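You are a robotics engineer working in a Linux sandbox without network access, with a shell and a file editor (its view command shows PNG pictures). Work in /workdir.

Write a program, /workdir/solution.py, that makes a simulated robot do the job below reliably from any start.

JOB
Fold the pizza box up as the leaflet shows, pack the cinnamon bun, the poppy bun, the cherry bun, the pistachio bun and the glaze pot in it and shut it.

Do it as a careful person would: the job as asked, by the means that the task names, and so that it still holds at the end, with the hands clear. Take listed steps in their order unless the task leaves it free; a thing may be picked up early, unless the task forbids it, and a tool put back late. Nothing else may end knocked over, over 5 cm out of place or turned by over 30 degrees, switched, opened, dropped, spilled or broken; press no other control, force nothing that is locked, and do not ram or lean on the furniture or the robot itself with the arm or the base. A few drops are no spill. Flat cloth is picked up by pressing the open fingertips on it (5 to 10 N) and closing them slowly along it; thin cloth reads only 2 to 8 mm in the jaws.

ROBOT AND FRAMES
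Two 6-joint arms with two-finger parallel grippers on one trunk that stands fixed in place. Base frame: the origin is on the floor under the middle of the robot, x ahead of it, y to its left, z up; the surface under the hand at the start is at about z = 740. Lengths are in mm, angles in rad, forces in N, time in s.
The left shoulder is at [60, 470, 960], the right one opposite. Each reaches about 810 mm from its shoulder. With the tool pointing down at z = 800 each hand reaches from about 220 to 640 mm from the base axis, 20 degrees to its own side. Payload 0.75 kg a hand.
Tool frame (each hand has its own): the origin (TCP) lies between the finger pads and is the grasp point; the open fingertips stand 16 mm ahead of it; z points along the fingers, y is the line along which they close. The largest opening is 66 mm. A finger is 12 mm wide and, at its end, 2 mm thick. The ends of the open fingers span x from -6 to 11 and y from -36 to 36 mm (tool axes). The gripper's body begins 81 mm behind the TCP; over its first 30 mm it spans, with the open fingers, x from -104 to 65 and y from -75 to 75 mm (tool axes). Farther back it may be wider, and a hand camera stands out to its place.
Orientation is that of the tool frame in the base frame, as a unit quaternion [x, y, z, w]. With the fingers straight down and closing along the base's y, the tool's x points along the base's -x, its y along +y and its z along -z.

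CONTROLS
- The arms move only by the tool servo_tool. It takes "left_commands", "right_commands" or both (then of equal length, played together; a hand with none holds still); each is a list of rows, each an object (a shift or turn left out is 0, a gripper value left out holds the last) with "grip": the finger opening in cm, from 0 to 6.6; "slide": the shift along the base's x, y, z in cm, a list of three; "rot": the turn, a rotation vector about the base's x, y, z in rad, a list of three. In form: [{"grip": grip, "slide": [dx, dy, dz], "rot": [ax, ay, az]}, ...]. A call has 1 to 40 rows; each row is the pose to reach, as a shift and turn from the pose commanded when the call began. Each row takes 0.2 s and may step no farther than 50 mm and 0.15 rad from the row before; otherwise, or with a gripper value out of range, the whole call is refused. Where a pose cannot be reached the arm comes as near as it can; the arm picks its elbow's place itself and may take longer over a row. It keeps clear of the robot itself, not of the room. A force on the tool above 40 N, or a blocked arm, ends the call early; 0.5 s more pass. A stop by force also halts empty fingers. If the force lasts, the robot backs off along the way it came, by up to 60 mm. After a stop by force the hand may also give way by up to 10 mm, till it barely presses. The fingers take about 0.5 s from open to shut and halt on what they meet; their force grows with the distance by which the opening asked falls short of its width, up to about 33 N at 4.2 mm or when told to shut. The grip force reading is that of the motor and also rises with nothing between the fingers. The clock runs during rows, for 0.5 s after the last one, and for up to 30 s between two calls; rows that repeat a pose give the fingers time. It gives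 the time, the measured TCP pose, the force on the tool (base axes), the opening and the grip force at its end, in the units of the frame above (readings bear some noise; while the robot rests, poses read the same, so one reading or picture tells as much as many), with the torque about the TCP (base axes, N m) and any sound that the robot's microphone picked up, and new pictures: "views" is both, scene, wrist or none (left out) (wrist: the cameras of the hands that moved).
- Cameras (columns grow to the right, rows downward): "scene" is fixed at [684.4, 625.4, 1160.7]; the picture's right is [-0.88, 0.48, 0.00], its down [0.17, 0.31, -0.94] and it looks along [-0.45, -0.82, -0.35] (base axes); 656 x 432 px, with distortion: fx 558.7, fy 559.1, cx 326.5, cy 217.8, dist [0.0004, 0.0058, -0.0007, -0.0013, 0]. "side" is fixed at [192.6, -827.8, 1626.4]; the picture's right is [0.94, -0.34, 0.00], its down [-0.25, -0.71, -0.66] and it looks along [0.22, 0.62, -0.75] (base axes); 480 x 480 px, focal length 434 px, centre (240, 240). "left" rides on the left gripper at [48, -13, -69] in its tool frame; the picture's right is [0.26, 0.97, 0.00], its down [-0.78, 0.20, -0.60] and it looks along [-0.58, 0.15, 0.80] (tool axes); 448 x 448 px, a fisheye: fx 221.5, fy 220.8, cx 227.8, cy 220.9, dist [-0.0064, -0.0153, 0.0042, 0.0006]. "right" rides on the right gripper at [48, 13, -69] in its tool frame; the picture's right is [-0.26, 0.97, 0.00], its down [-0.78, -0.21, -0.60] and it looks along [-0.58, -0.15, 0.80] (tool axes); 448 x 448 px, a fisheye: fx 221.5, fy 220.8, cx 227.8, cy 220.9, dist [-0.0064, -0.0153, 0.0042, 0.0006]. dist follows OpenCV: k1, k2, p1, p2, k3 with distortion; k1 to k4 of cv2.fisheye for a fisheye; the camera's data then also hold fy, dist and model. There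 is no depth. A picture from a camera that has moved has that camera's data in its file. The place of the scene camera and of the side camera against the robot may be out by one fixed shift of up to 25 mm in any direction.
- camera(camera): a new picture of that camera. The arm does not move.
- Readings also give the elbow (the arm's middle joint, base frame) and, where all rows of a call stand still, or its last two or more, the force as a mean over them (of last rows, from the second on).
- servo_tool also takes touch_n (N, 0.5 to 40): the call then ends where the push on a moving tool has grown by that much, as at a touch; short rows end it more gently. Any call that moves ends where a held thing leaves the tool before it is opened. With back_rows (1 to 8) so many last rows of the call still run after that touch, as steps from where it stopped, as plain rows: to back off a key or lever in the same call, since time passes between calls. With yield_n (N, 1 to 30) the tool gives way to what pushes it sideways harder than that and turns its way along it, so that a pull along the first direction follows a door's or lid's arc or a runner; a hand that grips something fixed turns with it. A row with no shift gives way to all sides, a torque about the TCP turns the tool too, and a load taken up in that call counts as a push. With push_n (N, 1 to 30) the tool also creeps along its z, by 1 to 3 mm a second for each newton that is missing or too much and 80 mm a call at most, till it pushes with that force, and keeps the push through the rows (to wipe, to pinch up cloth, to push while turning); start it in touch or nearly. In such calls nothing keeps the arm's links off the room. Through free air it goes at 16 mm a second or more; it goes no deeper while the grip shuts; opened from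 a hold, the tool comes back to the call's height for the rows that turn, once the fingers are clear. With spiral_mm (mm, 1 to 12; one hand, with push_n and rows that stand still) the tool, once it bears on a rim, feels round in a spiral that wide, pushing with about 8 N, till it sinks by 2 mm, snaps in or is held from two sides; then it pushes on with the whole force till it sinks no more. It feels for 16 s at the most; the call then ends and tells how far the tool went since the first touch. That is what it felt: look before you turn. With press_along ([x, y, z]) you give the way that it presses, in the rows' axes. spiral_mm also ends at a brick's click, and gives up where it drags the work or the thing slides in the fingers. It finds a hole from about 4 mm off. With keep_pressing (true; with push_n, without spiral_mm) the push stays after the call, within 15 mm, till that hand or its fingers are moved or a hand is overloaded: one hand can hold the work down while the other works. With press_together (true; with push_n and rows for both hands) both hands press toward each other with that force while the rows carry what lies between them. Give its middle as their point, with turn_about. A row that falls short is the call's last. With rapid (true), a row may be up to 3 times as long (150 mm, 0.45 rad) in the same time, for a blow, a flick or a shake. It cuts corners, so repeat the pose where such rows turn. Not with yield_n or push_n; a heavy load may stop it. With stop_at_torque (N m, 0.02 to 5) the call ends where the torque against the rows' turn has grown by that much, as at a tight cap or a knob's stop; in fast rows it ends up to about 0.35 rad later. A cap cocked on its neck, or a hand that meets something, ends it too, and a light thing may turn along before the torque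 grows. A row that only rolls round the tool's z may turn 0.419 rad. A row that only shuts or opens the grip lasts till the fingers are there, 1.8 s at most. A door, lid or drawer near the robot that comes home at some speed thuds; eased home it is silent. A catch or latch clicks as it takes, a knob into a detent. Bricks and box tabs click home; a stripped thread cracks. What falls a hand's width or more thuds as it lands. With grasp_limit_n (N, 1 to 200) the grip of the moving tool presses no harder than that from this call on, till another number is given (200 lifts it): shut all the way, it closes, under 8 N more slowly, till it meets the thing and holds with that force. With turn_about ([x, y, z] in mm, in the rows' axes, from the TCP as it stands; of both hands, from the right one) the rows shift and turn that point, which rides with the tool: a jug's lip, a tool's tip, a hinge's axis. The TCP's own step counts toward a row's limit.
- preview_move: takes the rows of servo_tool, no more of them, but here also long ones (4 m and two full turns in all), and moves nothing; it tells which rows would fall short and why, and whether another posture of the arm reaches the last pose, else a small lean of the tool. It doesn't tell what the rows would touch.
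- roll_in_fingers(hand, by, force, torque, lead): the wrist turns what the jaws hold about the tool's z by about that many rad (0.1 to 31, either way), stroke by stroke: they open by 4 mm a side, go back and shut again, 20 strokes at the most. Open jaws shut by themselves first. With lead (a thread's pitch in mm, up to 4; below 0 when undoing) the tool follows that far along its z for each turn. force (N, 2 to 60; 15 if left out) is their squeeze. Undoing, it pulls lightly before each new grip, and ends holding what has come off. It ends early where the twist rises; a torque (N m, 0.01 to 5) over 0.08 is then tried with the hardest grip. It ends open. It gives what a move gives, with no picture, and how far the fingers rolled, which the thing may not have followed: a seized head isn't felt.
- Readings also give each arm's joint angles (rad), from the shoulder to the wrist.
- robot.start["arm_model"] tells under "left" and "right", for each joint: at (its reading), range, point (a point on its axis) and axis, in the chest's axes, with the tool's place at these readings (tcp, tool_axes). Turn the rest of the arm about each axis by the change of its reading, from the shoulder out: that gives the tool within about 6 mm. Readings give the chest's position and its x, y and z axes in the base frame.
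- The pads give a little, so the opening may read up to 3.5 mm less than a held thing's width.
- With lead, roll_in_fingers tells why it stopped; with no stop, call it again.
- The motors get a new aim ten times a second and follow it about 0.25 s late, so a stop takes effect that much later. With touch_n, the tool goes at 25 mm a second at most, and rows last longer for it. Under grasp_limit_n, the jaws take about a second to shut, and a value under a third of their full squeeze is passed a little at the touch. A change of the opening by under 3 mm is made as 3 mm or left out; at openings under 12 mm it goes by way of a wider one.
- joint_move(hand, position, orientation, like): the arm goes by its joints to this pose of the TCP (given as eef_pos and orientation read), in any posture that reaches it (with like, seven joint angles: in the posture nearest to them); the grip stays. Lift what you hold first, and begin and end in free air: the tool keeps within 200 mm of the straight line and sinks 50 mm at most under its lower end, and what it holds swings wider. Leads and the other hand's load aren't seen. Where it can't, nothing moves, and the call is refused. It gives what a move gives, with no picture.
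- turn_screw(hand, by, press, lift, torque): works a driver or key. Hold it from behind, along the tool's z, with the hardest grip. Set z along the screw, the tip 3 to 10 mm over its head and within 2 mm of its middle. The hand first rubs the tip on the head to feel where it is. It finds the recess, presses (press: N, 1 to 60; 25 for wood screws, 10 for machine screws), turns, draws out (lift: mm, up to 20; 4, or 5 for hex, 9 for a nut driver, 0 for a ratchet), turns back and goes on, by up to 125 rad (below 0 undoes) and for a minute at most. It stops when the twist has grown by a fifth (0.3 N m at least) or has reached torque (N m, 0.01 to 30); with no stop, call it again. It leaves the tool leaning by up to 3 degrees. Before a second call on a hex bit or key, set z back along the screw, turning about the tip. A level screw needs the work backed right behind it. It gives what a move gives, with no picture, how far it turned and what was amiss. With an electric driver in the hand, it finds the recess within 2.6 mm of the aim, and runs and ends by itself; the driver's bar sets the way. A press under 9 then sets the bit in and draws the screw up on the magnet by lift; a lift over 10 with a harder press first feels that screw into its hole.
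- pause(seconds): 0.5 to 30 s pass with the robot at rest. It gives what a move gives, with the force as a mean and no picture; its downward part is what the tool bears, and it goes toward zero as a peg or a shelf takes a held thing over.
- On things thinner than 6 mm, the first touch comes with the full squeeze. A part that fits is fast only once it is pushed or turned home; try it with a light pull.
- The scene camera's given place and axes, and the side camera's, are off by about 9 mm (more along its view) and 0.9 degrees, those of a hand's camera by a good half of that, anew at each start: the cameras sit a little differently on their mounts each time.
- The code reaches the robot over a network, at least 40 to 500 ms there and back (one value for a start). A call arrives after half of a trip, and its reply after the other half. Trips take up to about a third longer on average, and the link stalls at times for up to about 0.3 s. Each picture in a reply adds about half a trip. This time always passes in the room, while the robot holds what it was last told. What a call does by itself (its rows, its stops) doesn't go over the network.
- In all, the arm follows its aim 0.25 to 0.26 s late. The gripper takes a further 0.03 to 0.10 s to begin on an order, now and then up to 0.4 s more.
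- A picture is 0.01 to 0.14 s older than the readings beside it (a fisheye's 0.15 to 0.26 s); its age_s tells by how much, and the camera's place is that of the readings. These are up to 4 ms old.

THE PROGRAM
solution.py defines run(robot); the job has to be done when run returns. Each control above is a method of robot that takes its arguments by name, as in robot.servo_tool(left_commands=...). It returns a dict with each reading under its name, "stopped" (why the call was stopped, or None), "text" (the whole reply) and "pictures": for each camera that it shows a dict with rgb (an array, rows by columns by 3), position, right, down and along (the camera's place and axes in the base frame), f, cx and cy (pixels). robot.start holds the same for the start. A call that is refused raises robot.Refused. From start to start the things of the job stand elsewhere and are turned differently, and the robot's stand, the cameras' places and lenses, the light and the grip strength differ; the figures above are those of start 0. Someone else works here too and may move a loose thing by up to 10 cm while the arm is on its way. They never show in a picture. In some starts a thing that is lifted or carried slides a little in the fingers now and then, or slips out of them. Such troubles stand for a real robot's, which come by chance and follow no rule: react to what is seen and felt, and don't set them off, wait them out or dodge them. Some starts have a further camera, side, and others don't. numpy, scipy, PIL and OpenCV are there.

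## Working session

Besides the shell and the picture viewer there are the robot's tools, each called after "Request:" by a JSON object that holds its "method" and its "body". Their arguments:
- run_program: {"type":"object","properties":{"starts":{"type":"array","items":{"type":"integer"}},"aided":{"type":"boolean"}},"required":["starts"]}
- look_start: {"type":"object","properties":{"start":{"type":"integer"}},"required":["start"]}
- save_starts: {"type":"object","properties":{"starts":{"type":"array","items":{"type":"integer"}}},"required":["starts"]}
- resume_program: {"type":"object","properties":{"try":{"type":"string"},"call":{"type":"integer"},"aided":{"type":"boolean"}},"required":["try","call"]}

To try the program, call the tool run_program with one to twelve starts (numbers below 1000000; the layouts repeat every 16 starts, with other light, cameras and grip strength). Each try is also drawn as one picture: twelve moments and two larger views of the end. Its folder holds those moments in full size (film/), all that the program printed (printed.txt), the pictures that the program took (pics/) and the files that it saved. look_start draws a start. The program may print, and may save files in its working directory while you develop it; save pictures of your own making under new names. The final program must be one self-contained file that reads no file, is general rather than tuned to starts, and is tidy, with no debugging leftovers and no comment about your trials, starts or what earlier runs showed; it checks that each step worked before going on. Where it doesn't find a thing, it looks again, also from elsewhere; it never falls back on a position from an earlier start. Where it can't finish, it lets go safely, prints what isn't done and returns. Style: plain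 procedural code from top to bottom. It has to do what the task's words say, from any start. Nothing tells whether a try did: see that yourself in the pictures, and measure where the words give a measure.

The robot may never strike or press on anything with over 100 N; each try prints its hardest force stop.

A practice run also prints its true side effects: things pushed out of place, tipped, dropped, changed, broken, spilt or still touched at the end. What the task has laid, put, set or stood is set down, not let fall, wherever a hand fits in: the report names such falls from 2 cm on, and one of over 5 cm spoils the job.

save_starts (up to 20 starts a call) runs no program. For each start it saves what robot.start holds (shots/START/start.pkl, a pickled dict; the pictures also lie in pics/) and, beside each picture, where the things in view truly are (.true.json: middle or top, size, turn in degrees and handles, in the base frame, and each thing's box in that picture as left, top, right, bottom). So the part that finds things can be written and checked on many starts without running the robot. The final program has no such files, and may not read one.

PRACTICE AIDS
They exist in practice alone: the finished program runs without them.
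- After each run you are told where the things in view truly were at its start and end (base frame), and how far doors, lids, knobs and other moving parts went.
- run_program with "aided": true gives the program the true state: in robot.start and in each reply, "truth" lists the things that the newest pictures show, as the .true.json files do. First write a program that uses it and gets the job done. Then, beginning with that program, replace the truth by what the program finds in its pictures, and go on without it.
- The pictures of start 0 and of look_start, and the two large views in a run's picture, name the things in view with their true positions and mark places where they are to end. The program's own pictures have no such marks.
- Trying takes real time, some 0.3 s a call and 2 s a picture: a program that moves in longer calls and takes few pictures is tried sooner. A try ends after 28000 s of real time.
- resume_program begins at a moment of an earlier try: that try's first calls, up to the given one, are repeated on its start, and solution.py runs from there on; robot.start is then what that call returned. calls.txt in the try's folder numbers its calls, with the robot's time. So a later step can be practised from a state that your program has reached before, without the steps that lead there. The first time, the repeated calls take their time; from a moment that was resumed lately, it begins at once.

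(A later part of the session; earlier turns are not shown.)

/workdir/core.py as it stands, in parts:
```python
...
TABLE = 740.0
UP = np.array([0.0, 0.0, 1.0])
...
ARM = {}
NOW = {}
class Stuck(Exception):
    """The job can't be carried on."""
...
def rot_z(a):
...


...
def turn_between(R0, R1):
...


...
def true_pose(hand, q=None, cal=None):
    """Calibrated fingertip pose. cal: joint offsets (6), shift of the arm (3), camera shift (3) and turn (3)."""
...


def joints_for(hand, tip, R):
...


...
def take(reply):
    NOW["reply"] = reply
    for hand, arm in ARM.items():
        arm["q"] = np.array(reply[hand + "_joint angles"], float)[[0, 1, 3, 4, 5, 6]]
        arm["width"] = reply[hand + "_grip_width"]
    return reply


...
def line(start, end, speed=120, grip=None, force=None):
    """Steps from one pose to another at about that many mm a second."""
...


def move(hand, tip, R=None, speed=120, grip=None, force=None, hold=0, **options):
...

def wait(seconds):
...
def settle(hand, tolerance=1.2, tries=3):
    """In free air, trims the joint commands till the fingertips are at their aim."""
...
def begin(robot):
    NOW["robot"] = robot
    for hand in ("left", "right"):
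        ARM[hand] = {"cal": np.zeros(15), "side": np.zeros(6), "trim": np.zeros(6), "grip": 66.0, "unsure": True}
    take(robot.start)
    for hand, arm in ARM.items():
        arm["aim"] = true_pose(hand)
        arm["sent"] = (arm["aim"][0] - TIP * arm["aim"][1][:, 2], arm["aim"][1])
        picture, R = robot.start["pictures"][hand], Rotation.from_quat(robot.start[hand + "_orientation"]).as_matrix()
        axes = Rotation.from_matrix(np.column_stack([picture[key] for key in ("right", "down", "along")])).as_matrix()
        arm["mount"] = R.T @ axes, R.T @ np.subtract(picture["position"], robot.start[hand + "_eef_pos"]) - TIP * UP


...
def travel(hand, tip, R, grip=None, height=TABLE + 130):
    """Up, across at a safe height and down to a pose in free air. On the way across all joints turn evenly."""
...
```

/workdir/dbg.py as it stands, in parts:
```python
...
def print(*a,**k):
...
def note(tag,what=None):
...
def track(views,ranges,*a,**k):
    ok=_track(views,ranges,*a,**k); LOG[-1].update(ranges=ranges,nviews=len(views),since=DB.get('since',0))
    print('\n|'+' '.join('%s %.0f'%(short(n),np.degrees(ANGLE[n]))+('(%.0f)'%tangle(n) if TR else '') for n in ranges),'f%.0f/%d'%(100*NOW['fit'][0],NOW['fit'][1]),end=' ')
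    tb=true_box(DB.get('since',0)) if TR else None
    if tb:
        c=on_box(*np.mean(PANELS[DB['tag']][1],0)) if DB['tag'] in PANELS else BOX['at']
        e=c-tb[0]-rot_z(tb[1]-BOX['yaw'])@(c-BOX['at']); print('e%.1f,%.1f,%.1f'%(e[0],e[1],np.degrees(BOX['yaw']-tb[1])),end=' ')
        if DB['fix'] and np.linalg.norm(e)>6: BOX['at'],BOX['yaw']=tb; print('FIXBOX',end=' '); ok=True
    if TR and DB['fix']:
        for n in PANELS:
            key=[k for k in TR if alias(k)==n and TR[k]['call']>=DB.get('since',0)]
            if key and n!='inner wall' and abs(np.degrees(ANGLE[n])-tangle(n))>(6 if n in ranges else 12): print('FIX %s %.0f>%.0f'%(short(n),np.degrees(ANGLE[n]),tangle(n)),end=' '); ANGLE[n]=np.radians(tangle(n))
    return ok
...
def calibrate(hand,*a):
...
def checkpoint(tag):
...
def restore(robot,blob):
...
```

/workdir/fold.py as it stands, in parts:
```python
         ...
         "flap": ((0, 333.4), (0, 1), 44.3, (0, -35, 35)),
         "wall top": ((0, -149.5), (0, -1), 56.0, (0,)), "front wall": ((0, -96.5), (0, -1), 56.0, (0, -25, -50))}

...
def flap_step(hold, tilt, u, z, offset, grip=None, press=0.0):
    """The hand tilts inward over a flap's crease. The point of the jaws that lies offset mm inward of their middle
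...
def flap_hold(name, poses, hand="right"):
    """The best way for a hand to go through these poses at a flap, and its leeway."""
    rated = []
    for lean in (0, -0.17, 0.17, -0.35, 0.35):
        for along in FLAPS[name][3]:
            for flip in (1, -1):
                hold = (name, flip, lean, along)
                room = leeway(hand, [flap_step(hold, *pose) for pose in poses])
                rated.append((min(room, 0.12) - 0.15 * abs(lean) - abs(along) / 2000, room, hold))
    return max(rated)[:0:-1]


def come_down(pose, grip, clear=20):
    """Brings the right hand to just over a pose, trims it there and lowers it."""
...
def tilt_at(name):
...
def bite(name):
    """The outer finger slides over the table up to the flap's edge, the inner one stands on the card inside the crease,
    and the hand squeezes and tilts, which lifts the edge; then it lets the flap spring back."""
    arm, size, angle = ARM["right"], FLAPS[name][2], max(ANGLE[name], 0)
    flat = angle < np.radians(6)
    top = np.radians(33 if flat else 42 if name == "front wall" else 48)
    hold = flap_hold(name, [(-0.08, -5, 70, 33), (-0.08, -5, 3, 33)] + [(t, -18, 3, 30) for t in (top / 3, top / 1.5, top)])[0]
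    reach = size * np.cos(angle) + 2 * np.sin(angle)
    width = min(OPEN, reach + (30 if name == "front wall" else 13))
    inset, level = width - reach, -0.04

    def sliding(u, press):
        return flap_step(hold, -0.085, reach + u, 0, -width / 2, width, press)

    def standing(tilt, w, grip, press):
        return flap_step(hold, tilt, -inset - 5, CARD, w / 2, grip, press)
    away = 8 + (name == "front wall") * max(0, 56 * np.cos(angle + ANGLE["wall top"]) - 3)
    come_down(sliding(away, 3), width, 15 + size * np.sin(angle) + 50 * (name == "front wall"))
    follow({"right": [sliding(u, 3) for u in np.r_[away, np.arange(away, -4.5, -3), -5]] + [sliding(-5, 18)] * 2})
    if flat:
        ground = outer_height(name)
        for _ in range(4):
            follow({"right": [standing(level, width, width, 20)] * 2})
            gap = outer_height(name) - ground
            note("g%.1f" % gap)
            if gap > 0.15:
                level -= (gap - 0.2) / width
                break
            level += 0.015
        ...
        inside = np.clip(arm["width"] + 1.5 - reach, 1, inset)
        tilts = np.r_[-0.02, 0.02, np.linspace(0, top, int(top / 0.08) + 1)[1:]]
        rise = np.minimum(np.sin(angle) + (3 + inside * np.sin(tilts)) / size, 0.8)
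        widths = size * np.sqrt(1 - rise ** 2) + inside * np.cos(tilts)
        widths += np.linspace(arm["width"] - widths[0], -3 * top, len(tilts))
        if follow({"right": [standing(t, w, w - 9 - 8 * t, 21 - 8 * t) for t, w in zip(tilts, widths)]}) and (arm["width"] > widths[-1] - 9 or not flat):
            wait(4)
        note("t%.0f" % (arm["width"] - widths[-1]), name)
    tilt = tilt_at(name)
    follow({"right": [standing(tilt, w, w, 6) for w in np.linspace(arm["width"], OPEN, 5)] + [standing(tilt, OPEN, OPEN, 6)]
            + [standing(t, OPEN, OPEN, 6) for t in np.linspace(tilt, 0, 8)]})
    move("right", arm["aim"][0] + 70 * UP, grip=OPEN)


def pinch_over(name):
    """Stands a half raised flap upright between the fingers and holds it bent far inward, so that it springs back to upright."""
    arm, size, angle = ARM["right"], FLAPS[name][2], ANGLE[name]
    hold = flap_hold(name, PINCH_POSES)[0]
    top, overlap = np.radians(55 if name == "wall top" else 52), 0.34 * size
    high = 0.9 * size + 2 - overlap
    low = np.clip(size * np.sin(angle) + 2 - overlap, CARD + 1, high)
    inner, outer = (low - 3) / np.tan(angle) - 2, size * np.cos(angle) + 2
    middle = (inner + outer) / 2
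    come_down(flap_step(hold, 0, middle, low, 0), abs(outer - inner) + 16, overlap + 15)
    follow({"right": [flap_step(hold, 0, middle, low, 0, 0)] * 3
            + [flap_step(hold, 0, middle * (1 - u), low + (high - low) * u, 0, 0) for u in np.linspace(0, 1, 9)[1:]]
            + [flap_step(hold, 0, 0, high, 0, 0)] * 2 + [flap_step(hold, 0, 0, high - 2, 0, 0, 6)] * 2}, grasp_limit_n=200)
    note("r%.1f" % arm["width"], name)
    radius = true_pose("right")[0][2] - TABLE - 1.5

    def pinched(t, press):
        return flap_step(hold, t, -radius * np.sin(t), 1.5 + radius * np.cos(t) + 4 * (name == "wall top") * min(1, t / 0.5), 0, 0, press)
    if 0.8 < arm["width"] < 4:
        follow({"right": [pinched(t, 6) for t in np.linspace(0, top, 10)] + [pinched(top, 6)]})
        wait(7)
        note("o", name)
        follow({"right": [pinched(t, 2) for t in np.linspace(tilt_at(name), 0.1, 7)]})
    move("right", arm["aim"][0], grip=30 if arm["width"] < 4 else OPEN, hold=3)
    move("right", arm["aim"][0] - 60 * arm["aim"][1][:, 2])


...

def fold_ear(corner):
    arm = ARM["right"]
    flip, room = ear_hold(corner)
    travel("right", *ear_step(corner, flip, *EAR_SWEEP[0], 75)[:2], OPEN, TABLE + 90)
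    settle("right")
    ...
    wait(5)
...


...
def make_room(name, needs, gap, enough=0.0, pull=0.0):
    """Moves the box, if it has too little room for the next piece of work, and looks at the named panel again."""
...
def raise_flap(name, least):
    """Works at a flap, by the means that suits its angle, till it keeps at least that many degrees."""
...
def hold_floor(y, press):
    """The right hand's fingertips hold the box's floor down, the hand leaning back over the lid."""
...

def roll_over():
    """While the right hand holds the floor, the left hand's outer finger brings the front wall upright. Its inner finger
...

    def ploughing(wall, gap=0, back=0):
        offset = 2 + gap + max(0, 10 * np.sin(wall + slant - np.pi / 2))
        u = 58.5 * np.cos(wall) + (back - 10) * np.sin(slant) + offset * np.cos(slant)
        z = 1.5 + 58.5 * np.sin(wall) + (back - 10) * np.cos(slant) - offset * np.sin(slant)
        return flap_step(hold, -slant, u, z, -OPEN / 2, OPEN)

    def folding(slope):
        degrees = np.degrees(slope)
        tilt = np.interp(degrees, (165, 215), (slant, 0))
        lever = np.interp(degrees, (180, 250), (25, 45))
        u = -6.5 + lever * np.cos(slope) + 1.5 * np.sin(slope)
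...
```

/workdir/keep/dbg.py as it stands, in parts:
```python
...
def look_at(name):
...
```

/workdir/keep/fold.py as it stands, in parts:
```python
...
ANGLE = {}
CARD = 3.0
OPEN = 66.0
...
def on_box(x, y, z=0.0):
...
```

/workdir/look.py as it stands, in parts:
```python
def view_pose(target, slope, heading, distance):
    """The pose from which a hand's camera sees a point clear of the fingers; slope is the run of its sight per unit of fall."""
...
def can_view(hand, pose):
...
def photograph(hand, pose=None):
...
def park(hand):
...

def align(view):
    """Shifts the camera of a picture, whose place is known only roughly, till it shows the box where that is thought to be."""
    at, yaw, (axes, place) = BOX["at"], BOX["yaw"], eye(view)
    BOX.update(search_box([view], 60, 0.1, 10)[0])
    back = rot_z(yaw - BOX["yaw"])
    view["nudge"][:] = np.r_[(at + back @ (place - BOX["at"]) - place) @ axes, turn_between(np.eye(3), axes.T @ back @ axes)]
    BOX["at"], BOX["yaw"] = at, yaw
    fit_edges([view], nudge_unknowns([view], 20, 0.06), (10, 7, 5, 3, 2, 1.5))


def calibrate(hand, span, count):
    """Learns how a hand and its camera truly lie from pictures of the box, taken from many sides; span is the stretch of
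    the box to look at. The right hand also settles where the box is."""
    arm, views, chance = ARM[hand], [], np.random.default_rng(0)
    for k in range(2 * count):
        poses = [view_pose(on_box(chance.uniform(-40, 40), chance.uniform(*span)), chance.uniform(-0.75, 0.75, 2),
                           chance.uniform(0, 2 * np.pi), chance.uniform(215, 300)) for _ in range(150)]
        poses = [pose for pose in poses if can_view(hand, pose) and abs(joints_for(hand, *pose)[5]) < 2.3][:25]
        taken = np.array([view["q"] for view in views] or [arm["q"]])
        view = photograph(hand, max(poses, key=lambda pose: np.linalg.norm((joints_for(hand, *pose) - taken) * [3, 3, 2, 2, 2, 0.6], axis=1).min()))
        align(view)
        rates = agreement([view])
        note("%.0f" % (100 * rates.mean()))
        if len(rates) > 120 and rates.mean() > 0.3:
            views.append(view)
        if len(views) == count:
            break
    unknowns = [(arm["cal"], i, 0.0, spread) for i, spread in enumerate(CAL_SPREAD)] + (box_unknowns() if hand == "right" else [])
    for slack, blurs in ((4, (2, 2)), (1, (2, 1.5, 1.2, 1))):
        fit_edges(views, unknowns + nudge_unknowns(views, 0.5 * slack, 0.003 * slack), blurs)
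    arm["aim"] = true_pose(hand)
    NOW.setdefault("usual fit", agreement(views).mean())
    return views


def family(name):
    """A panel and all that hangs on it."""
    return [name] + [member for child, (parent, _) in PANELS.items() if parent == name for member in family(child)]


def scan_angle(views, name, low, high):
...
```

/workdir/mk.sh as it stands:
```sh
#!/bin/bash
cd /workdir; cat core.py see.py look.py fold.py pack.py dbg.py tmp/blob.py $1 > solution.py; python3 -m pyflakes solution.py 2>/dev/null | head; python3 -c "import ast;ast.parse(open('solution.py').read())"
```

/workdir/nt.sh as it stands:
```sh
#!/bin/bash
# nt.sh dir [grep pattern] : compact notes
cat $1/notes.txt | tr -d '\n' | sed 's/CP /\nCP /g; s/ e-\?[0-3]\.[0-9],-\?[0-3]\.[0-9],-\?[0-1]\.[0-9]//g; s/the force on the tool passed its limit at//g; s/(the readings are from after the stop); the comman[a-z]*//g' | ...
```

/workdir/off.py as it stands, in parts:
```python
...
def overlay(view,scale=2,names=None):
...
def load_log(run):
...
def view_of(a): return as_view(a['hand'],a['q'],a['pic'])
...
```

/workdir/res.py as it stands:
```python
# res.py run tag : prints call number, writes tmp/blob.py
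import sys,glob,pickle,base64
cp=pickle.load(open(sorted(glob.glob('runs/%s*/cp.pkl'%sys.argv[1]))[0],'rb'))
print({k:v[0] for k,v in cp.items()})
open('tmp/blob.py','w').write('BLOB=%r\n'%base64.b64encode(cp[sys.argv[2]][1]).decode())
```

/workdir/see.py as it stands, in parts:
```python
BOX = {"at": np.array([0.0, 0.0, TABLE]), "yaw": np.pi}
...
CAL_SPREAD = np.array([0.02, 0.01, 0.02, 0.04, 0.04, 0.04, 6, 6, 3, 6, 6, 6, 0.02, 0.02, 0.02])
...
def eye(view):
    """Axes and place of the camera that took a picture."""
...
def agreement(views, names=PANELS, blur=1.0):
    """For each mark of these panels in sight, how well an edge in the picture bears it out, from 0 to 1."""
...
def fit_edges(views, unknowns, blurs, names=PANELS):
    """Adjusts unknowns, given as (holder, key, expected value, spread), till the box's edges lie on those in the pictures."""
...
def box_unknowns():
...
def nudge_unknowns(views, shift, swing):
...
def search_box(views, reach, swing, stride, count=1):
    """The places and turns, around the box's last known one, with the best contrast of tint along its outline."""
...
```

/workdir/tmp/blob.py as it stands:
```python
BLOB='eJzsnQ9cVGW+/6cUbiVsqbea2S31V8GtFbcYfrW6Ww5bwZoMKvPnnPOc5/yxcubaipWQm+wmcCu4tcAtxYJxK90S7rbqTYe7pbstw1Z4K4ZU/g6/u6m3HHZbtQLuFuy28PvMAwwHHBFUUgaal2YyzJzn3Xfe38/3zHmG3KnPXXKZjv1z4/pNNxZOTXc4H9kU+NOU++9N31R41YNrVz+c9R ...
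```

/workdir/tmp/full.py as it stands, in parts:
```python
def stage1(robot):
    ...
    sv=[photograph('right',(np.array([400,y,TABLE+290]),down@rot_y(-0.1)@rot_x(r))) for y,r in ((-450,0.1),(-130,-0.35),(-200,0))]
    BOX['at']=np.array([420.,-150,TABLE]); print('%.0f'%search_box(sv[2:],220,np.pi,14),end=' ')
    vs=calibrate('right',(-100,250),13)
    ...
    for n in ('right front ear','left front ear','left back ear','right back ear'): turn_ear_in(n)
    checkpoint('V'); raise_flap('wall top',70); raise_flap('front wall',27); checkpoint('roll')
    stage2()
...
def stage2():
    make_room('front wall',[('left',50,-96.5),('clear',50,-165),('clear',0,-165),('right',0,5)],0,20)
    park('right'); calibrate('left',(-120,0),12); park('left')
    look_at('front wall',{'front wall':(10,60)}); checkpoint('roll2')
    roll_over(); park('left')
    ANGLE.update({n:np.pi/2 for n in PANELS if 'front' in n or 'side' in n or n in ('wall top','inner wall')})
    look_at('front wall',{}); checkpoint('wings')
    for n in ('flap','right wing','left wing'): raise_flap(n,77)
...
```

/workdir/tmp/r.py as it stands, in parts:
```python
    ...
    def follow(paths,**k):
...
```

```bash
cd /workdir; python3 - <<'E'
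s=open('fold.py').read()
a=s.index('def roll_over')
s=s[:a]+'''def lifting(wall, grip=0, back=0):
    """The jaws hold the inner wall near its edge, while the front wall stands at that angle."""
    way = min(wall + ANGLE["wall top"], 1.66)
    return way - np.pi / 2, 53 * np.cos(wall) + (38 + back) * np.cos(way), 1.5 + 53 * np.sin(wall) + (38 + back) * np.sin(way), 0, grip


def ploughing(wall, gap=0, back=0, slant=0.6):
    """The outer finger lies under the top of the front wall, which stands at that angle."""
    offset = 2 + gap + max(0, 10 * np.sin(wall + slant - np.pi / 2))
    u = 58.5 * np.cos(wall) + (back - 10) * np.sin(slant) + offset * np.cos(slant)
    z = 1.5 + 58.5 * np.sin(wall) + (back - 10) * np.cos(slant) - offset * np.sin(slant)
    return -slant, u, z, -OPEN / 2, OPEN


def folding(degrees):
    """The outer finger props the upright front wall; the inner one has brought the inner wall round by that angle from flat."""
    slope, tilt, lever = np.radians(degrees), np.interp(degrees, (145, 215), (0.85, 0)), np.interp(degrees, (180, 250), (25, 39))
    u = -6.5 + lever * np.cos(slope) + 1.5 * np.sin(slope)
    z = np.interp(degrees, (145, 190), (58, 54)) + lever * np.sin(slope) - 1.5 * np.cos(slope)
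    width = (1.5 - u) / np.cos(tilt)
    return -tilt, 1.5, z - width * np.sin(tilt), -width / 2, width, np.interp(degrees, (165, 220), (0, 6))


def roll_over():
    """While the right hand holds the floor, the left one creases the front wall, brings it upright, folds the inner wall
    down over the ears and strokes it down till its tabs click home."""
    arm, name = ARM["left"], "front wall"
    hold = flap_hold(name, [lifting(0, back=45), lifting(0), lifting(1.05), ploughing(0.5, 7, 65), ploughing(0.5, 7), ploughing(np.pi / 2)]
                     + [folding(degrees) for degrees in (145, 180, 215, 250)] + [(0, 1.5, 65, -15)], "left")[0]

    def go(poses, **options):
        return follow({"left": [flap_step(hold, *pose) for pose in poses]}, **options)

    def come(over, pose, grip):
        travel("left", *flap_step(hold, *over)[:2], grip, TABLE + 130)
        settle("left")
        move("left", flap_step(hold, *pose)[0], speed=60)
    hold_floor(5, 18)
    if ANGLE[name] < np.radians(25):
        come(lifting(ANGLE[name], back=45), lifting(ANGLE[name]), 34)
        go([lifting(ANGLE[name])] * 5, grasp_limit_n=200)
        note("w%.1f" % arm["width"], "roll")
        if 0.8 < arm["width"] < 4:
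            go([lifting(wall) for wall in np.linspace(ANGLE[name], 1.08, 18)])
            wait(5)
            note("", "roll")
            go([lifting(wall) for wall in np.linspace(1.08, 0.58, 7)])
            ANGLE[name] = 0.48
        move("left", arm["aim"][0], grip=34, hold=2)
        move("left", arm["aim"][0] - 40 * arm["aim"][1][:, 2])
        note("", "roll")
    if ANGLE[name] > 0.4:
        come(ploughing(ANGLE[name], 7, 65), ploughing(ANGLE[name], 7), OPEN)
        path = [ploughing(wall) for wall in np.linspace(ANGLE[name], np.pi / 2, 12)] + [ploughing(np.pi / 2, slant=s) for s in (0.6, 0.68, 0.76, 0.85)]
        path += list(np.linspace(path[-1] + (0,), folding(145), 6)) + [folding(degrees) for degrees in range(150, 251, 5)]
        for i in range(0, len(path), 4):
            if not go(path[i:i + 4], grasp_limit_n=200):
                break
            note("F%.0f" % NOW["reply"]["left_force"][2], "roll")
        for squeeze in (9, 12, 15):
            for width in (18, 15, 12, 9, 7, 7):
                go([(0, 1.5, 16, -max(width, arm["width"] - 2) / 2, min(width, arm["width"]) - 2, 3)] * 3, grasp_limit_n=200)
                note("w%.1f g%.0f" % (arm["width"], NOW["reply"]["left_gripper_force"]), "roll")
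                if arm["width"] < 10:
                    break
            go([(0, 1.5, 16, -4.5, 0, 3)] * 3 + [(0, 1.5, z, -4.5, 0, 2 * squeeze) for z in (16, 14, 12, 10, 8, 8)], grasp_limit_n=squeeze)
            note("S w%.1f z%.1f F%.0f " % (arm["width"], true_pose("left")[0][2] - TABLE, NOW["reply"]["left_force"][2]), "roll")
            note("", "heard")
            go([(0, 1.5, 9, -width / 2, width, 2) for width in (9, 14, 14, 18, 22)])
            note("", "heard")
            if NOW["clicks"] >= 2:
                break
        go([(0, 1.5, 12, -13, 30)] * 2 + [(0, 1.5, z, -11, 30) for z in (30, 48, 66)])
    move("right", ARM["right"]["aim"][0] + 90 * UP)
    return NOW["clicks"] >= 2
'''
s=s.replace('"front wall": ((0, -96.5), (0, -1), 56.0, (0, -25, -50))','"front wall": ((0, -96.5), (0, -1), 56.0, (0, -25, -50))')
s=s.replace("for lean in (0, -0.17, 0.17, -0.35, 0.35):","for lean in (0, -0.17, 0.17, -0.35, 0.35, -0.5, 0.5):")
s=s.replace('top, overlap = np.radians(55 if name == "wall top" else 52), 0.34 * size','top, overlap = np.radians(15 if name == "wall top" else 52), 0.34 * size')
s=s.replace('1.5 + radius * np.cos(t) + 4 * (name == "wall top") * min(1, t / 0.5), 0, 0, press)','1.5 + radius * np.cos(t), 0, 0, press)')
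s=s.replace('''follow({"right": [pinched(t, 2) for t in np.linspace(tilt_at(name), 0.1, 7)]})''','''follow({"right": [pinched(t, 2) for t in np.linspace(tilt_at(name), top - 0.8, 7)]})
        ANGLE[name] = 0.635 * (top + 1.4)''')
# bite: no front wall any more, gentler release
s=s.replace('top = np.radians(33 if flat else 42 if name == "front wall" else 48)','top = np.radians(33 if flat else 48)')
s=s.replace('width = min(OPEN, reach + (30 if name == "front wall" else 13))','width = min(OPEN, reach + 13)')
old=s[s.index('    away = 8 + (name'):s.index('    if flat:\n        ground')]
s=s.replace(old,'''    come_down(sliding(8, 3), width, 15 + size * np.sin(angle))
    follow({"right": [sliding(u, 3) for u in (8, 8, 5, 2, -1, -4, -5)] + [sliding(-5, 18)] * 2})
''')
old=s[s.index('    tilt = tilt_at(name)\n    follow'):s.index('def pinch_over')]
s=s.replace(old,'''    tilt = tilt_at(name)
    follow({"right": [standing(tilt, w, w, 6) for w in np.linspace(arm["width"], OPEN, 5)] + [standing(tilt, OPEN, OPEN, 6)]
            + [flap_step(hold, tilt * (1 - u), (inset + 12) * min(2 * u, 1) - inset - 5, CARD + 24 * u, OPEN / 2) for u in np.linspace(0, 1, 8)]})
    move("right", arm["aim"][0] + 50 * UP)


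''')
s=s.replace('''        fold_ear(corner)
''','''        fold_ear(corner)
        ANGLE[name] = np.radians(84)
''')
open('fold.py','w').write(s)
s=open('core.py').read()
s=s.replace('''    NOW["reply"] = reply
''','''    NOW["reply"] = reply
    NOW["clicks"] += sum(line.count("click") for line in reply["text"].split("\\n") if line.startswith("heard"))
''')
s=s.replace('    NOW["robot"] = robot\n','    NOW.update(robot=robot, clicks=0)\n')
open('core.py','w').write(s)
s=open('dbg.py').read()
s=s.replace("            if key and n!='inner wall' and abs(","            if key and n!='inner wall' and n in ranges and abs(")
open('dbg.py','w').write(s)
s=open('tmp/full.py').read()
s=s.replace("print('%.0f'%search_box(sv[2:],220,np.pi,14),end=' ')","BOX.update(search_box(sv[2:],220,np.pi,14)[0])")
s=s.replace("raise_flap('wall top',70); raise_flap('front wall',27);","raise_flap('wall top',52);")
s=s.replace("[('left',50,-96.5),('clear',50,-165),('clear',0,-165),('right',0,5)]","[('left',50,-96.5),('clear',50,-160),('clear',0,-160),('right',0,5)]")
s=s.replace("look_at('front wall',{'front wall':(10,60)})","look_at('front wall',{})")
s=s.replace("    roll_over(); park('left')\n","    ok=roll_over(); park('left')\n    if not ok: raise Stuck('no click')\n")
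open('tmp/full.py','w').write(s)
E
python3 res.py 065_start18 V
cp tmp/full.py tmp/r.py; cat >> tmp/r.py <<'E'
def go(robot):
    restore(robot,BLOB); raise_flap('wall top',52); checkpoint('roll')
    make_room('front wall',[('left',50,-96.5),('clear',50,-160),('clear',0,-160),('right',0,5)],0,20)
    park('right'); calibrate('left',(-120,0),12); park('left')
    look_at('front wall',{}); checkpoint('roll2')
    print(roll_over()); park('left')
E
./mk.sh tmp/r.py
```

```text
{'sides': 57, 'ears': 189, 'V': 293, 'roll': 440, 'roll2': 510, 'wings': 556, 'pack': 754}
```

Request:
{"method": "resume_program", "body": {"try": "065_start18", "call": 293, "aided": true}}

```text
start 18: the program ran to its end; ended at 1074 s after 232 calls; force stops 2, the hardest at 40 N; side effects: none; picture: runs/067_start18/film.png
truly, at the start (base frame, mm): pizza box middle [433.0, -201.0, 741.0], turned 170.0 degrees; cinnamon bun middle [394.0, 164.0, 762.0]; pizza box inside top [433.0, -203.0, 743.0], turned 170.0 degrees; poppy bun middle [398.0, 254.0, 762.0]; cherry bun middle [484.0, 160.0, 762.0]; pistachio bun middle [488.0, 249.0, 762.0]; glaze pot middle [574.0, 156.0, 764.0], turned -93.0 degrees; pizza box right front ear middle [338.0, -60.0, 741.0], turned to -0.0 degrees (shut 90.0, open 0.0); pizza box right side middle [317.0, -181.0, 741.0], turned to 0.0 degrees (shut 90.0, open 0.0); dark serving board middle [486.0, 205.0, 745.0], turned -93.0 degrees; pizza box front wall middle [454.0, -80.0, 741.0], turned to -0.0 degrees (shut 90.0, open 0.0); pizza box wall top middle [460.0, -50.0, 741.0], turned to -0.0 degrees (shut 90.0, open 0.0); pizza box inner wall middle [465.0, -21.0, 741.0], turned to -0.0 degrees (shut 90.0, open 0.0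); pizza box right back ear middle [296.0, -302.0, 741.0], turned to 0.0 degrees (shut 90.0, open 0.0); pizza box back wall middle [412.0, -323.0, 741.0], turned to -0.0 degrees (shut 90.0, open 0.0); pizza box left front ear middle [571.0, -101.0, 741.0], turned to -0.0 degrees (shut 90.0, open 0.0)
truly, at the end (base frame, mm): pizza box middle [381.0, -169.0, 741.0], turned 179.0 degrees; cinnamon bun middle [394.0, 164.0, 762.0]; pizza box inside top [381.0, -171.0, 743.0], turned 179.0 degrees; poppy bun middle [398.0, 254.0, 762.0]; cherry bun middle [484.0, 160.0, 762.0]; pistachio bun middle [488.0, 249.0, 762.0]; glaze pot middle [574.0, 156.0, 764.0], turned -93.0 degrees; pizza box inner wall middle [383.0, -41.0, 816.0], turned to 2.4 degrees (shut 90.0, open 0.0); pizza box left side middle [475.0, -170.0, 768.0], turned to 82.9 degrees (shut 90.0, open 0.0); pizza box left front ear middle [448.0, -75.0, 771.0], turned to 86.0 degrees (shut 90.0, open 0.0); pizza box wall top middle [383.0, -39.0, 786.0], turned to 39.2 degrees (shut 90.0, open 0.0); pizza box front wall middle [382.0, -56.0, 762.0], turned to 51.4 degrees (shut 90.0, open 0.0); pizza box right front ear middle [309.0, -70.0, 776.0], turned to 81.2 degrees (shut 90.0, open 0.0); pizza box right side middle [280.0, -168.0, 767.0], turned to 70.6 degrees (shut 90.0, open 0.0); pizza box left back ear middle [445.0, -267.0, 771.0], turned to 83.2 degrees (shut 90.0, open 0.0); pizza box right back ear middle [306.0, -265.0, 776.0], turned to 83.1 degrees (shut 90.0, open 0.0)
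truly, parts that move: pizza box right front ear turns from 90 (shut) to 0 (open) degrees: -0 at the start, -9.8 to 144.9 on the way, 81.2 at the end; pizza box right side turns from 90 (shut) to 0 (open) degrees: 0 at the start, 0 to 140.8 on the way, 70.6 at the end; pizza box front wall turns from 90 (shut) to 0 (open) degrees: -0 at the start, -0.1 to 93.2 on the way, 51.4 at the end; pizza box wall top turns from 90 (shut) to 0 (open) degrees: -0 at the start, -0.1 to 98.6 on the way, 39.2 at the end; pizza box inner wall turns from 90 (shut) to 0 (open) degrees: -0 at the start, -2.6 to 20 on the way, 2.4 at the end; pizza box right back ear turns from 90 (shut) to 0 (open) degrees: 0 at the start, -10 to 143 on the way, 83.1 at the end; pizza box back wall turns from 90 (shut) to 0 (open) degrees: -0 at the start, -0.9 to 0.2 on the way, 0 at the end; pizza box left front ear turns from 90 (shut) to 0 (open) degrees: -0 at the start, -10.3 to 146.5 on the way, 86 at the end
```

```bash
cd /workdir; ./nt.sh runs/067*
```

```text
|wt -0(-0) f105/1 [room -16>41 to 408,-228 y180] | f98/1 g-0.0 g1.4 c-4 t-1=26/14 |wt 8(9) f109/1 c-1 t-4=50/11 |wt 23(24) f111/1 c-0 t-16=99/9 ~ |wt 53(54) f113/1 
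CP roll call 71 t=745 box 410,-250 y181 [room -78>40 to 372,-138 y180] | f115/1 19 66 64 56 53 60 61 20 18 16 26 54 23 18 33 50 63 16 60 29 23 26 19 39 cal [ 0.6 -0.2  0.2 -2.   2.9 -1.8] [ 5.6  0.  -3.1 11.   0.5 -0.7] [-0.2  0.3  0.7] [0.4 0.3 0.3 0.2 0.2 0.2] | f103/1 
CP roll2 call 172 t=974 box 370,-140 y180 w1.9-0/55/0 58/42/-2 30/52/0 F-742/52/0 F267/52/0 F491/51/0 F-292/39/-1 F1493/34/-2 F1492/41/-2 F1388/55/2 F1486/58/18 F1484/73/20 F1583/74/18 F2083/74/17 SHORT ['stopped in row 3 (left hand):  40 N '] w59.3 g2891/70/14 w59.3 g2992/70/11 w59.3 g2992/70/11 w59.3 g2891/70/11 w59.3 g2891/70/11 w59.3 g2891/70/11 S w59.7 z49.0 F32 67/88/18 [] [] w59.3 g3174/85/15 w59.3 g3174/85/15 w59.3 g3274/85/15 w59.3 g3174/85/15 w59.3 g3174/84/15 w59.3 g3174/84/15 SHORT ['stopped in row 9 (left hand):  40 N '] S w59.7 z49.3 F3 65/91/16 [] [] w59.3 g3271/88/16 w59.3 g3173/86/15 w59.3 g3273/86/15 w59.3 g3273/86/15 w59.3 g3273/86/15 w59.3 g3273/86/15 ~ S w35.7 z2.6 F14 43/62/7 [] ~ [] False
```

```bash
cd /workdir; cat > tmp/t8.py <<'E'
exec(open('/workdir/off.py').read())
L=load_log(sys.argv[1]); ims=[]; out=[]
for i,a in enumerate(L):
    if a['tag']!='cal' or a['hand']!='left': continue
    ARM['left']['cal']=np.zeros(15); v=view_of(a); BOX['at'],BOX['yaw']=a['box'][0].copy(),a['box'][1]; ANGLE.update(a['angle'])
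    align(v); r=agreement([v]).mean(); im=overlay(v,1)
    ARM['left']['cal']=[b for b in L if b['hand']=='left'][-1]['cal'].copy() if len(sys.argv)<3 else np.r_[np.radians([.6,-.2,.2,-2,2.9,-1.8]),5.6,0,-3.1,11,.5,-.7,np.radians([-.2,.3,.7])]
    v['nudge'][:]=0; fit_edges([v],nudge_unknowns([v],3,.01),(3,2,1.5)); out.append('%.0f/%.0f'%(100*r,100*agreement([v]).mean()))
    if r<.3: ims.append(im)
print(*out)
ims=ims[:8]+[np.zeros_like(im)]*8
cv2.imwrite('tmp/a.png',np.vstack([np.hstack(ims[:4]),np.hstack(ims[4:8])]))
E
python3 tmp/t8.py 067 1
```

```text
19/53 66/66 64/63 56/57 53/53 60/60 61/60 20/62 18/55 16/56 26/55 54/53 23/57 18/54 33/57 50/50 63/63 16/60 60/60 29/53 23/60 26/54 19/56 39/54
```

View /workdir/tmp/a.png

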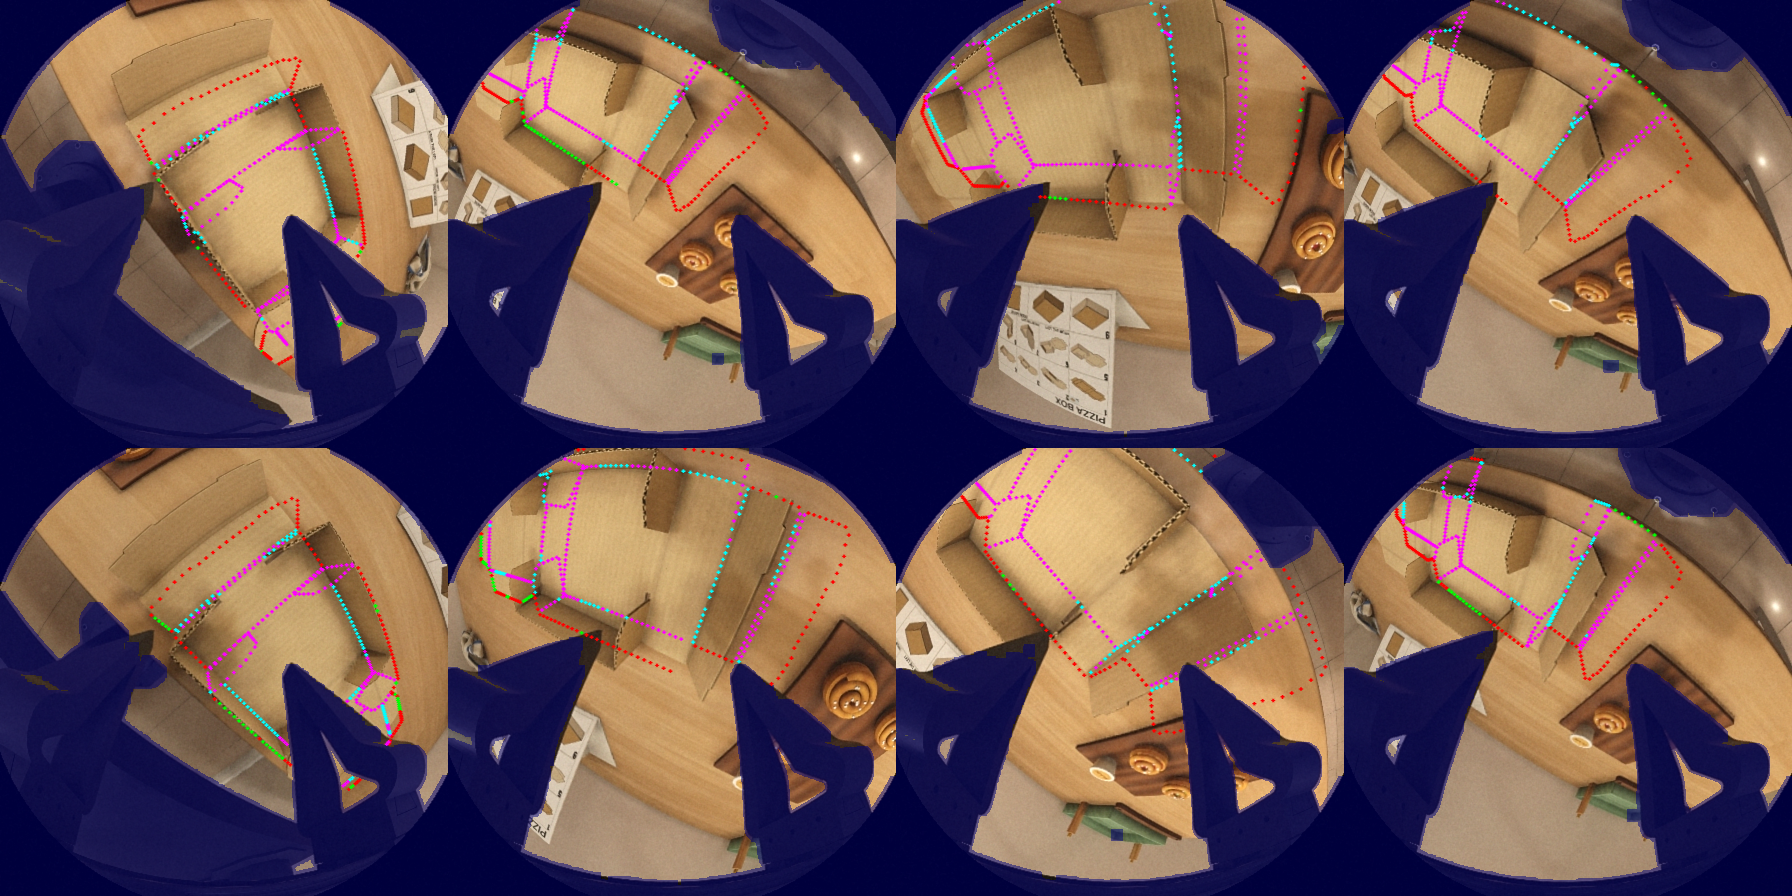

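```bash
cd /workdir; python3 - <<'E'
s=open('look.py').read()
a=s.index('def align'); b=s.index('def family')
s=s[:a]+'''def align(view):
    """Shifts the camera of a picture, whose place is known only roughly, till it shows the box where that is thought to be.
    Tells how well it then does."""
    (axes, place), fits = eye(view), []
    for guess in [BOX] + search_box([view], 60, 0.1, 10, 4):
        back = rot_z(BOX["yaw"] - guess["yaw"])
        view["nudge"][:] = np.r_[(BOX["at"] + back @ (place - guess["at"]) - place) @ axes, turn_between(np.eye(3), axes.T @ back @ axes)]
        fit_edges([view], nudge_unknowns([view], 20, 0.06), (14, 10, 7, 5, 3, 2, 1.5))
        rates = agreement([view])
        fits.append((rates.sum() / max(len(rates), 150), tuple(view["nudge"])))
        if fits[-1][0] > 0.5:
            break
    view["nudge"][:] = max(fits)[1]
    return max(fits)[0]


def calibrate(hand, span, count):
    """Learns how a hand and its camera truly lie from pictures of the box, taken from many sides; span is the stretch of
    the box to look at. The right hand also settles where the box is."""
    arm, views, chance = ARM[hand], [], np.random.default_rng(0)
    unknowns = [(arm["cal"], i, 0.0, spread) for i, spread in enumerate(CAL_SPREAD)] + (box_unknowns() if hand == "right" else [])
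    for _ in range(2 * count):
        poses = [view_pose(on_box(chance.uniform(-40, 40), chance.uniform(*span)), chance.uniform(-0.75, 0.75, 2),
                           chance.uniform(0, 2 * np.pi), chance.uniform(215, 300)) for _ in range(150)]
        poses = [pose for pose in poses if can_view(hand, pose) and abs(joints_for(hand, *pose)[5]) < 2.3][:25]
        taken = np.array([view["q"] for view in views] or [arm["q"]])
        view = photograph(hand, max(poses, key=lambda pose: np.linalg.norm((joints_for(hand, *pose) - taken) * [3, 3, 2, 2, 2, 0.6], axis=1).min()))
        fit = align(view)
        note("%.0f" % (100 * fit))
        if fit > 0.3:
            views.append(view)
        if len(views) == count:
            break
    for slack, blurs in ((4, (2, 2)), (1, (2, 1.5, 1.2, 1))):
        fit_edges(views, unknowns + nudge_unknowns(views, 0.5 * slack, 0.003 * slack), blurs)
    arm["aim"] = true_pose(hand)
    NOW.setdefault("usual fit", agreement(views).mean())
    return views


'''+s[b:]
open('look.py','w').write(s)
s=open('fold.py').read()
old=s[s.index('def ploughing'):s.index('def folding')]
s=s.replace(old,'''def ploughing(wall, gap=0, back=0):
    """The outer finger lies under the top of the front wall, which stands at that angle."""
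    slant, overlap = 0.6, np.interp(wall, (0.9, 1.5), (10, 4))
    offset = 2 + gap + max(0, overlap * np.sin(wall + slant - np.pi / 2))
    u = 58.5 * np.cos(wall) + (back - overlap) * np.sin(slant) + offset * np.cos(slant)
    z = 1.5 + 58.5 * np.sin(wall) + (back - overlap) * np.cos(slant) - offset * np.sin(slant)
    return -slant, u, z, -OPEN / 2, OPEN, 0


''')
old=s[s.index('        path = [ploughing(wall) for'):s.index('        for i in range(0, len(path), 4):\n            if not go')]
s=s.replace(old,'''        path = [ploughing(wall) for wall in np.linspace(ANGLE[name], np.pi / 2, 12)]
        path += [(-slant, 1.5, 54, -width / 2, width, 0) for slant, width in zip((0.6, 0.7, 0.8, 0.9, 0.95, 0.95, 0.95, 0.95), (66, 66, 66, 66, 66, 57, 48, 39))]
        path += list(np.linspace(path[-1], folding(150), 5)) + [folding(degrees) for degrees in range(155, 251, 5)]
''')
s=s.replace("ploughing(0.5, 7), ploughing(np.pi / 2)]","ploughing(0.5, 7), (-0.95, 1.5, 54, -33)]")
open('fold.py','w').write(s)
E
python3 tmp/t8.py 067 1; python3 res.py 067 roll2
cp tmp/full.py tmp/r.py; cat >> tmp/r.py <<'E'
def go(robot):
    restore(robot,BLOB); print(roll_over()); park('left')
E
./mk.sh tmp/r.py
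```

```text
53/53 66/66 64/63 56/57 53/53 61/60 61/60 62/62 55/55 56/56 55/55 54/53 57/57 53/54 55/57 50/50 63/63 59/60 60/60 53/53 60/60 55/54 56/56 53/54
{'roll': 71, 'roll2': 172}
```

Request:
{"method": "resume_program", "body": {"try": "067_start18", "call": 465, "aided": true}}

```text
start 18: the program ran to its end; ended at 1069 s after 55 calls; force stops 2, the hardest at 46 N; side effects: none; picture: runs/068_start18/film.png
truly, at the start (base frame, mm): pizza box middle [433.0, -201.0, 741.0], turned 170.0 degrees; cinnamon bun middle [394.0, 164.0, 762.0]; pizza box inside top [433.0, -203.0, 743.0], turned 170.0 degrees; poppy bun middle [398.0, 254.0, 762.0]; cherry bun middle [484.0, 160.0, 762.0]; pistachio bun middle [488.0, 249.0, 762.0]; glaze pot middle [574.0, 156.0, 764.0], turned -93.0 degrees; pizza box right front ear middle [338.0, -60.0, 741.0], turned to -0.0 degrees (shut 90.0, open 0.0); pizza box right side middle [317.0, -181.0, 741.0], turned to 0.0 degrees (shut 90.0, open 0.0); dark serving board middle [486.0, 205.0, 745.0], turned -93.0 degrees; pizza box front wall middle [454.0, -80.0, 741.0], turned to -0.0 degrees (shut 90.0, open 0.0); pizza box wall top middle [460.0, -50.0, 741.0], turned to -0.0 degrees (shut 90.0, open 0.0); pizza box inner wall middle [465.0, -21.0, 741.0], turned to -0.0 degrees (shut 90.0, open 0.0); pizza box right back ear middle [296.0, -302.0, 741.0], turned to 0.0 degrees (shut 90.0, open 0.0); pizza box back wall middle [412.0, -323.0, 741.0], turned to -0.0 degrees (shut 90.0, open 0.0); pizza box left front ear middle [571.0, -101.0, 741.0], turned to -0.0 degrees (shut 90.0, open 0.0)
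truly, at the end (base frame, mm): pizza box middle [370.0, -132.0, 741.0], turned 178.0 degrees; cinnamon bun middle [394.0, 164.0, 762.0]; pizza box inside top [370.0, -134.0, 743.0], turned 178.0 degrees; poppy bun middle [398.0, 254.0, 762.0]; cherry bun middle [484.0, 160.0, 762.0]; pistachio bun middle [488.0, 249.0, 762.0]; glaze pot middle [574.0, 156.0, 764.0], turned -93.0 degrees; pizza box left side middle [465.0, -135.0, 768.0], turned to 83.4 degrees (shut 90.0, open 0.0); pizza box left back ear middle [433.0, -231.0, 771.0], turned to 83.3 degrees (shut 90.0, open 0.0); pizza box inner wall middle [374.0, -24.0, 808.0], turned to 26.2 degrees (shut 90.0, open 0.0); pizza box right side middle [276.0, -129.0, 768.0], turned to 83.2 degrees (shut 90.0, open 0.0); pizza box right back ear middle [302.0, -227.0, 771.0], turned to 83.2 degrees (shut 90.0, open 0.0); pizza box left front ear middle [439.0, -39.0, 771.0], turned to 86.2 degrees (shut 90.0, open 0.0); pizza box back wall middle [367.0, -256.0, 741.0], turned to 0.0 degrees (shut 90.0, open 0.0); pizza box front wall middle [374.0, -19.0, 763.0], turned to 52.1 degrees (shut 90.0, open 0.0); pizza box wall top middle [375.0, -5.0, 787.0], turned to 57.7 degrees (shut 90.0, open 0.0)
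truly, parts that move: pizza box right front ear turns from 90 (shut) to 0 (open) degrees: -0 at the start, -0 to 96.8 on the way, 85.2 at the end; pizza box right side turns from 90 (shut) to 0 (open) degrees: 0 at the start, 0 to 90.9 on the way, 83.2 at the end; pizza box front wall turns from 90 (shut) to 0 (open) degrees: -0 at the start, -0.1 to 90.7 on the way, 52.1 at the end; pizza box wall top turns from 90 (shut) to 0 (open) degrees: -0 at the start, -0 to 98.6 on the way, 57.7 at the end; pizza box inner wall turns from 90 (shut) to 0 (open) degrees: -0 at the start, -2.5 to 49.5 on the way, 26.2 at the end; pizza box right back ear turns from 90 (shut) to 0 (open) degrees: 0 at the start, 0 to 84 on the way, 83.2 at the end; pizza box back wall turns from 90 (shut) to 0 (open) degrees: -0 at the start, -0.9 to 0.1 on the way, 0 at the end; pizza box left front ear turns from 90 (shut) to 0 (open) degrees: -0 at the start, -0 to 90.1 on the way, 86.2 at the end
```

```bash
cd /workdir; ./nt.sh runs/068*; wc -l runs/067*/calls.txt
```

```text
w1.90/54/0 57/42/-2 30/53/0 F-642/53/0 F163/53/0 F286/53/0 F-587/51/0 F785/56/0 F1188/63/0 F1289/63/0 F1388/66/3 F1484/85/3 F2486/93/2 F1991/94/1 F2191/94/1 w16.7 g291/95/1 w12.9 g191/95/1 w10.3 g191/95/1 w7.2 g291/96/1 SHORT ['stopped in row 6 (left hand):  46 N '] S w0.8 z51.6 F31 91/97/3 [] [] w16.0 g090/97/4 w12.5 g090/97/4 w8.7 g090/97/4 S w0.0 z44.8 F28 88/98/39 [] [] w16.0 g090/97/48 w12.5 g090/97/47 w9.1 g090/98/46 SHORT ['stopped in row 9 (left hand):  40 N '] S w0.0 z44.7 F6 90/98/49 [] [] False
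525 runs/067_start18/calls.txt
```

```bash
cd /workdir; python3 - <<'E'
s=open('fold.py').read()
old=s[s.index('def ploughing'):s.index('def folding')]
s=s.replace(old,'''def ploughing(wall, gap=0, back=0):
    """The back of the inner finger lies under the top of the front wall, which stands at that angle."""
    slant = np.interp(wall, (0.6, 1.1), (0.62, 0.8))
    face = slant - 0.35
    offset = 3.5 + gap + max(0, 9 * np.sin(wall + face - np.pi / 2))
    u = 55 * np.cos(wall) + (back - 9) * np.sin(face) + offset * np.cos(face)
    z = 1.5 + 55 * np.sin(wall) + (back - 9) * np.cos(face) - offset * np.sin(face)
    return -slant, u, z, 7, 14, 0


''')
s=s.replace("return -tilt, 1.5, z - width * np.sin(tilt), -width / 2, width, np.interp","return -tilt, u, z, width / 2, width, np.interp")
s=s.replace("np.interp(degrees, (145, 215), (0.85, 0))","np.interp(degrees, (150, 215), (0.8, 0))")
old=s[s.index('        path += [(-slant, 1.5, 54'):s.index('        for i in range(0, len(path), 4):\n            if not go')]
s=s.replace(old,'''        path += [(-0.8, u, z, width / 2, width, 0) for u, z, width in CLIMB] + [folding(degrees) for degrees in range(150, 251, 5)]
''')
s=s.replace('def roll_over','''CLIMB = [(3, 50, 14), (3, 54, 14), (1.5, 57, 17), (-2, 60, 20), (-6, 62, 23), (-10, 64, 26), (-14, 66, 29), (-18, 68, 32), (-22, 70, 36), (-26, 71, 40)]


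def roll_over''')
s=s.replace("lifting(0), lifting(1.05), ploughing(0.5, 7, 65), ploughing(0.5, 7), (-0.95, 1.5, 54, -33)]","lifting(0), lifting(1.25), ploughing(0.6, 12, 50), ploughing(0.6, 12)]")
s=s.replace("(145, 180, 215, 250)","(150, 180, 215, 250)")
s=s.replace("way = min(wall + ANGLE[\"wall top\"], 1.66)","way = min(wall + ANGLE[\"wall top\"], 1.71)")
s=s.replace("np.linspace(ANGLE[name], 1.08, 18)","np.linspace(ANGLE[name], 1.25, 20)").replace("np.linspace(1.08, 0.58, 7)","np.linspace(1.25, 0.7, 7)").replace("ANGLE[name] = 0.48","ANGLE[name] = 0.6")
s=s.replace("come(ploughing(ANGLE[name], 7, 65), ploughing(ANGLE[name], 7), OPEN)","come(ploughing(ANGLE[name], 12, 50), ploughing(ANGLE[name], 8), 14)")
open('fold.py','w').write(s)
E
cp tmp/full.py tmp/r.py; cat >> tmp/r.py <<'E'
def go(robot):
    restore(robot,BLOB); print(roll_over()); park('left')
E
./mk.sh tmp/r.py
```

```text
(no output)
```

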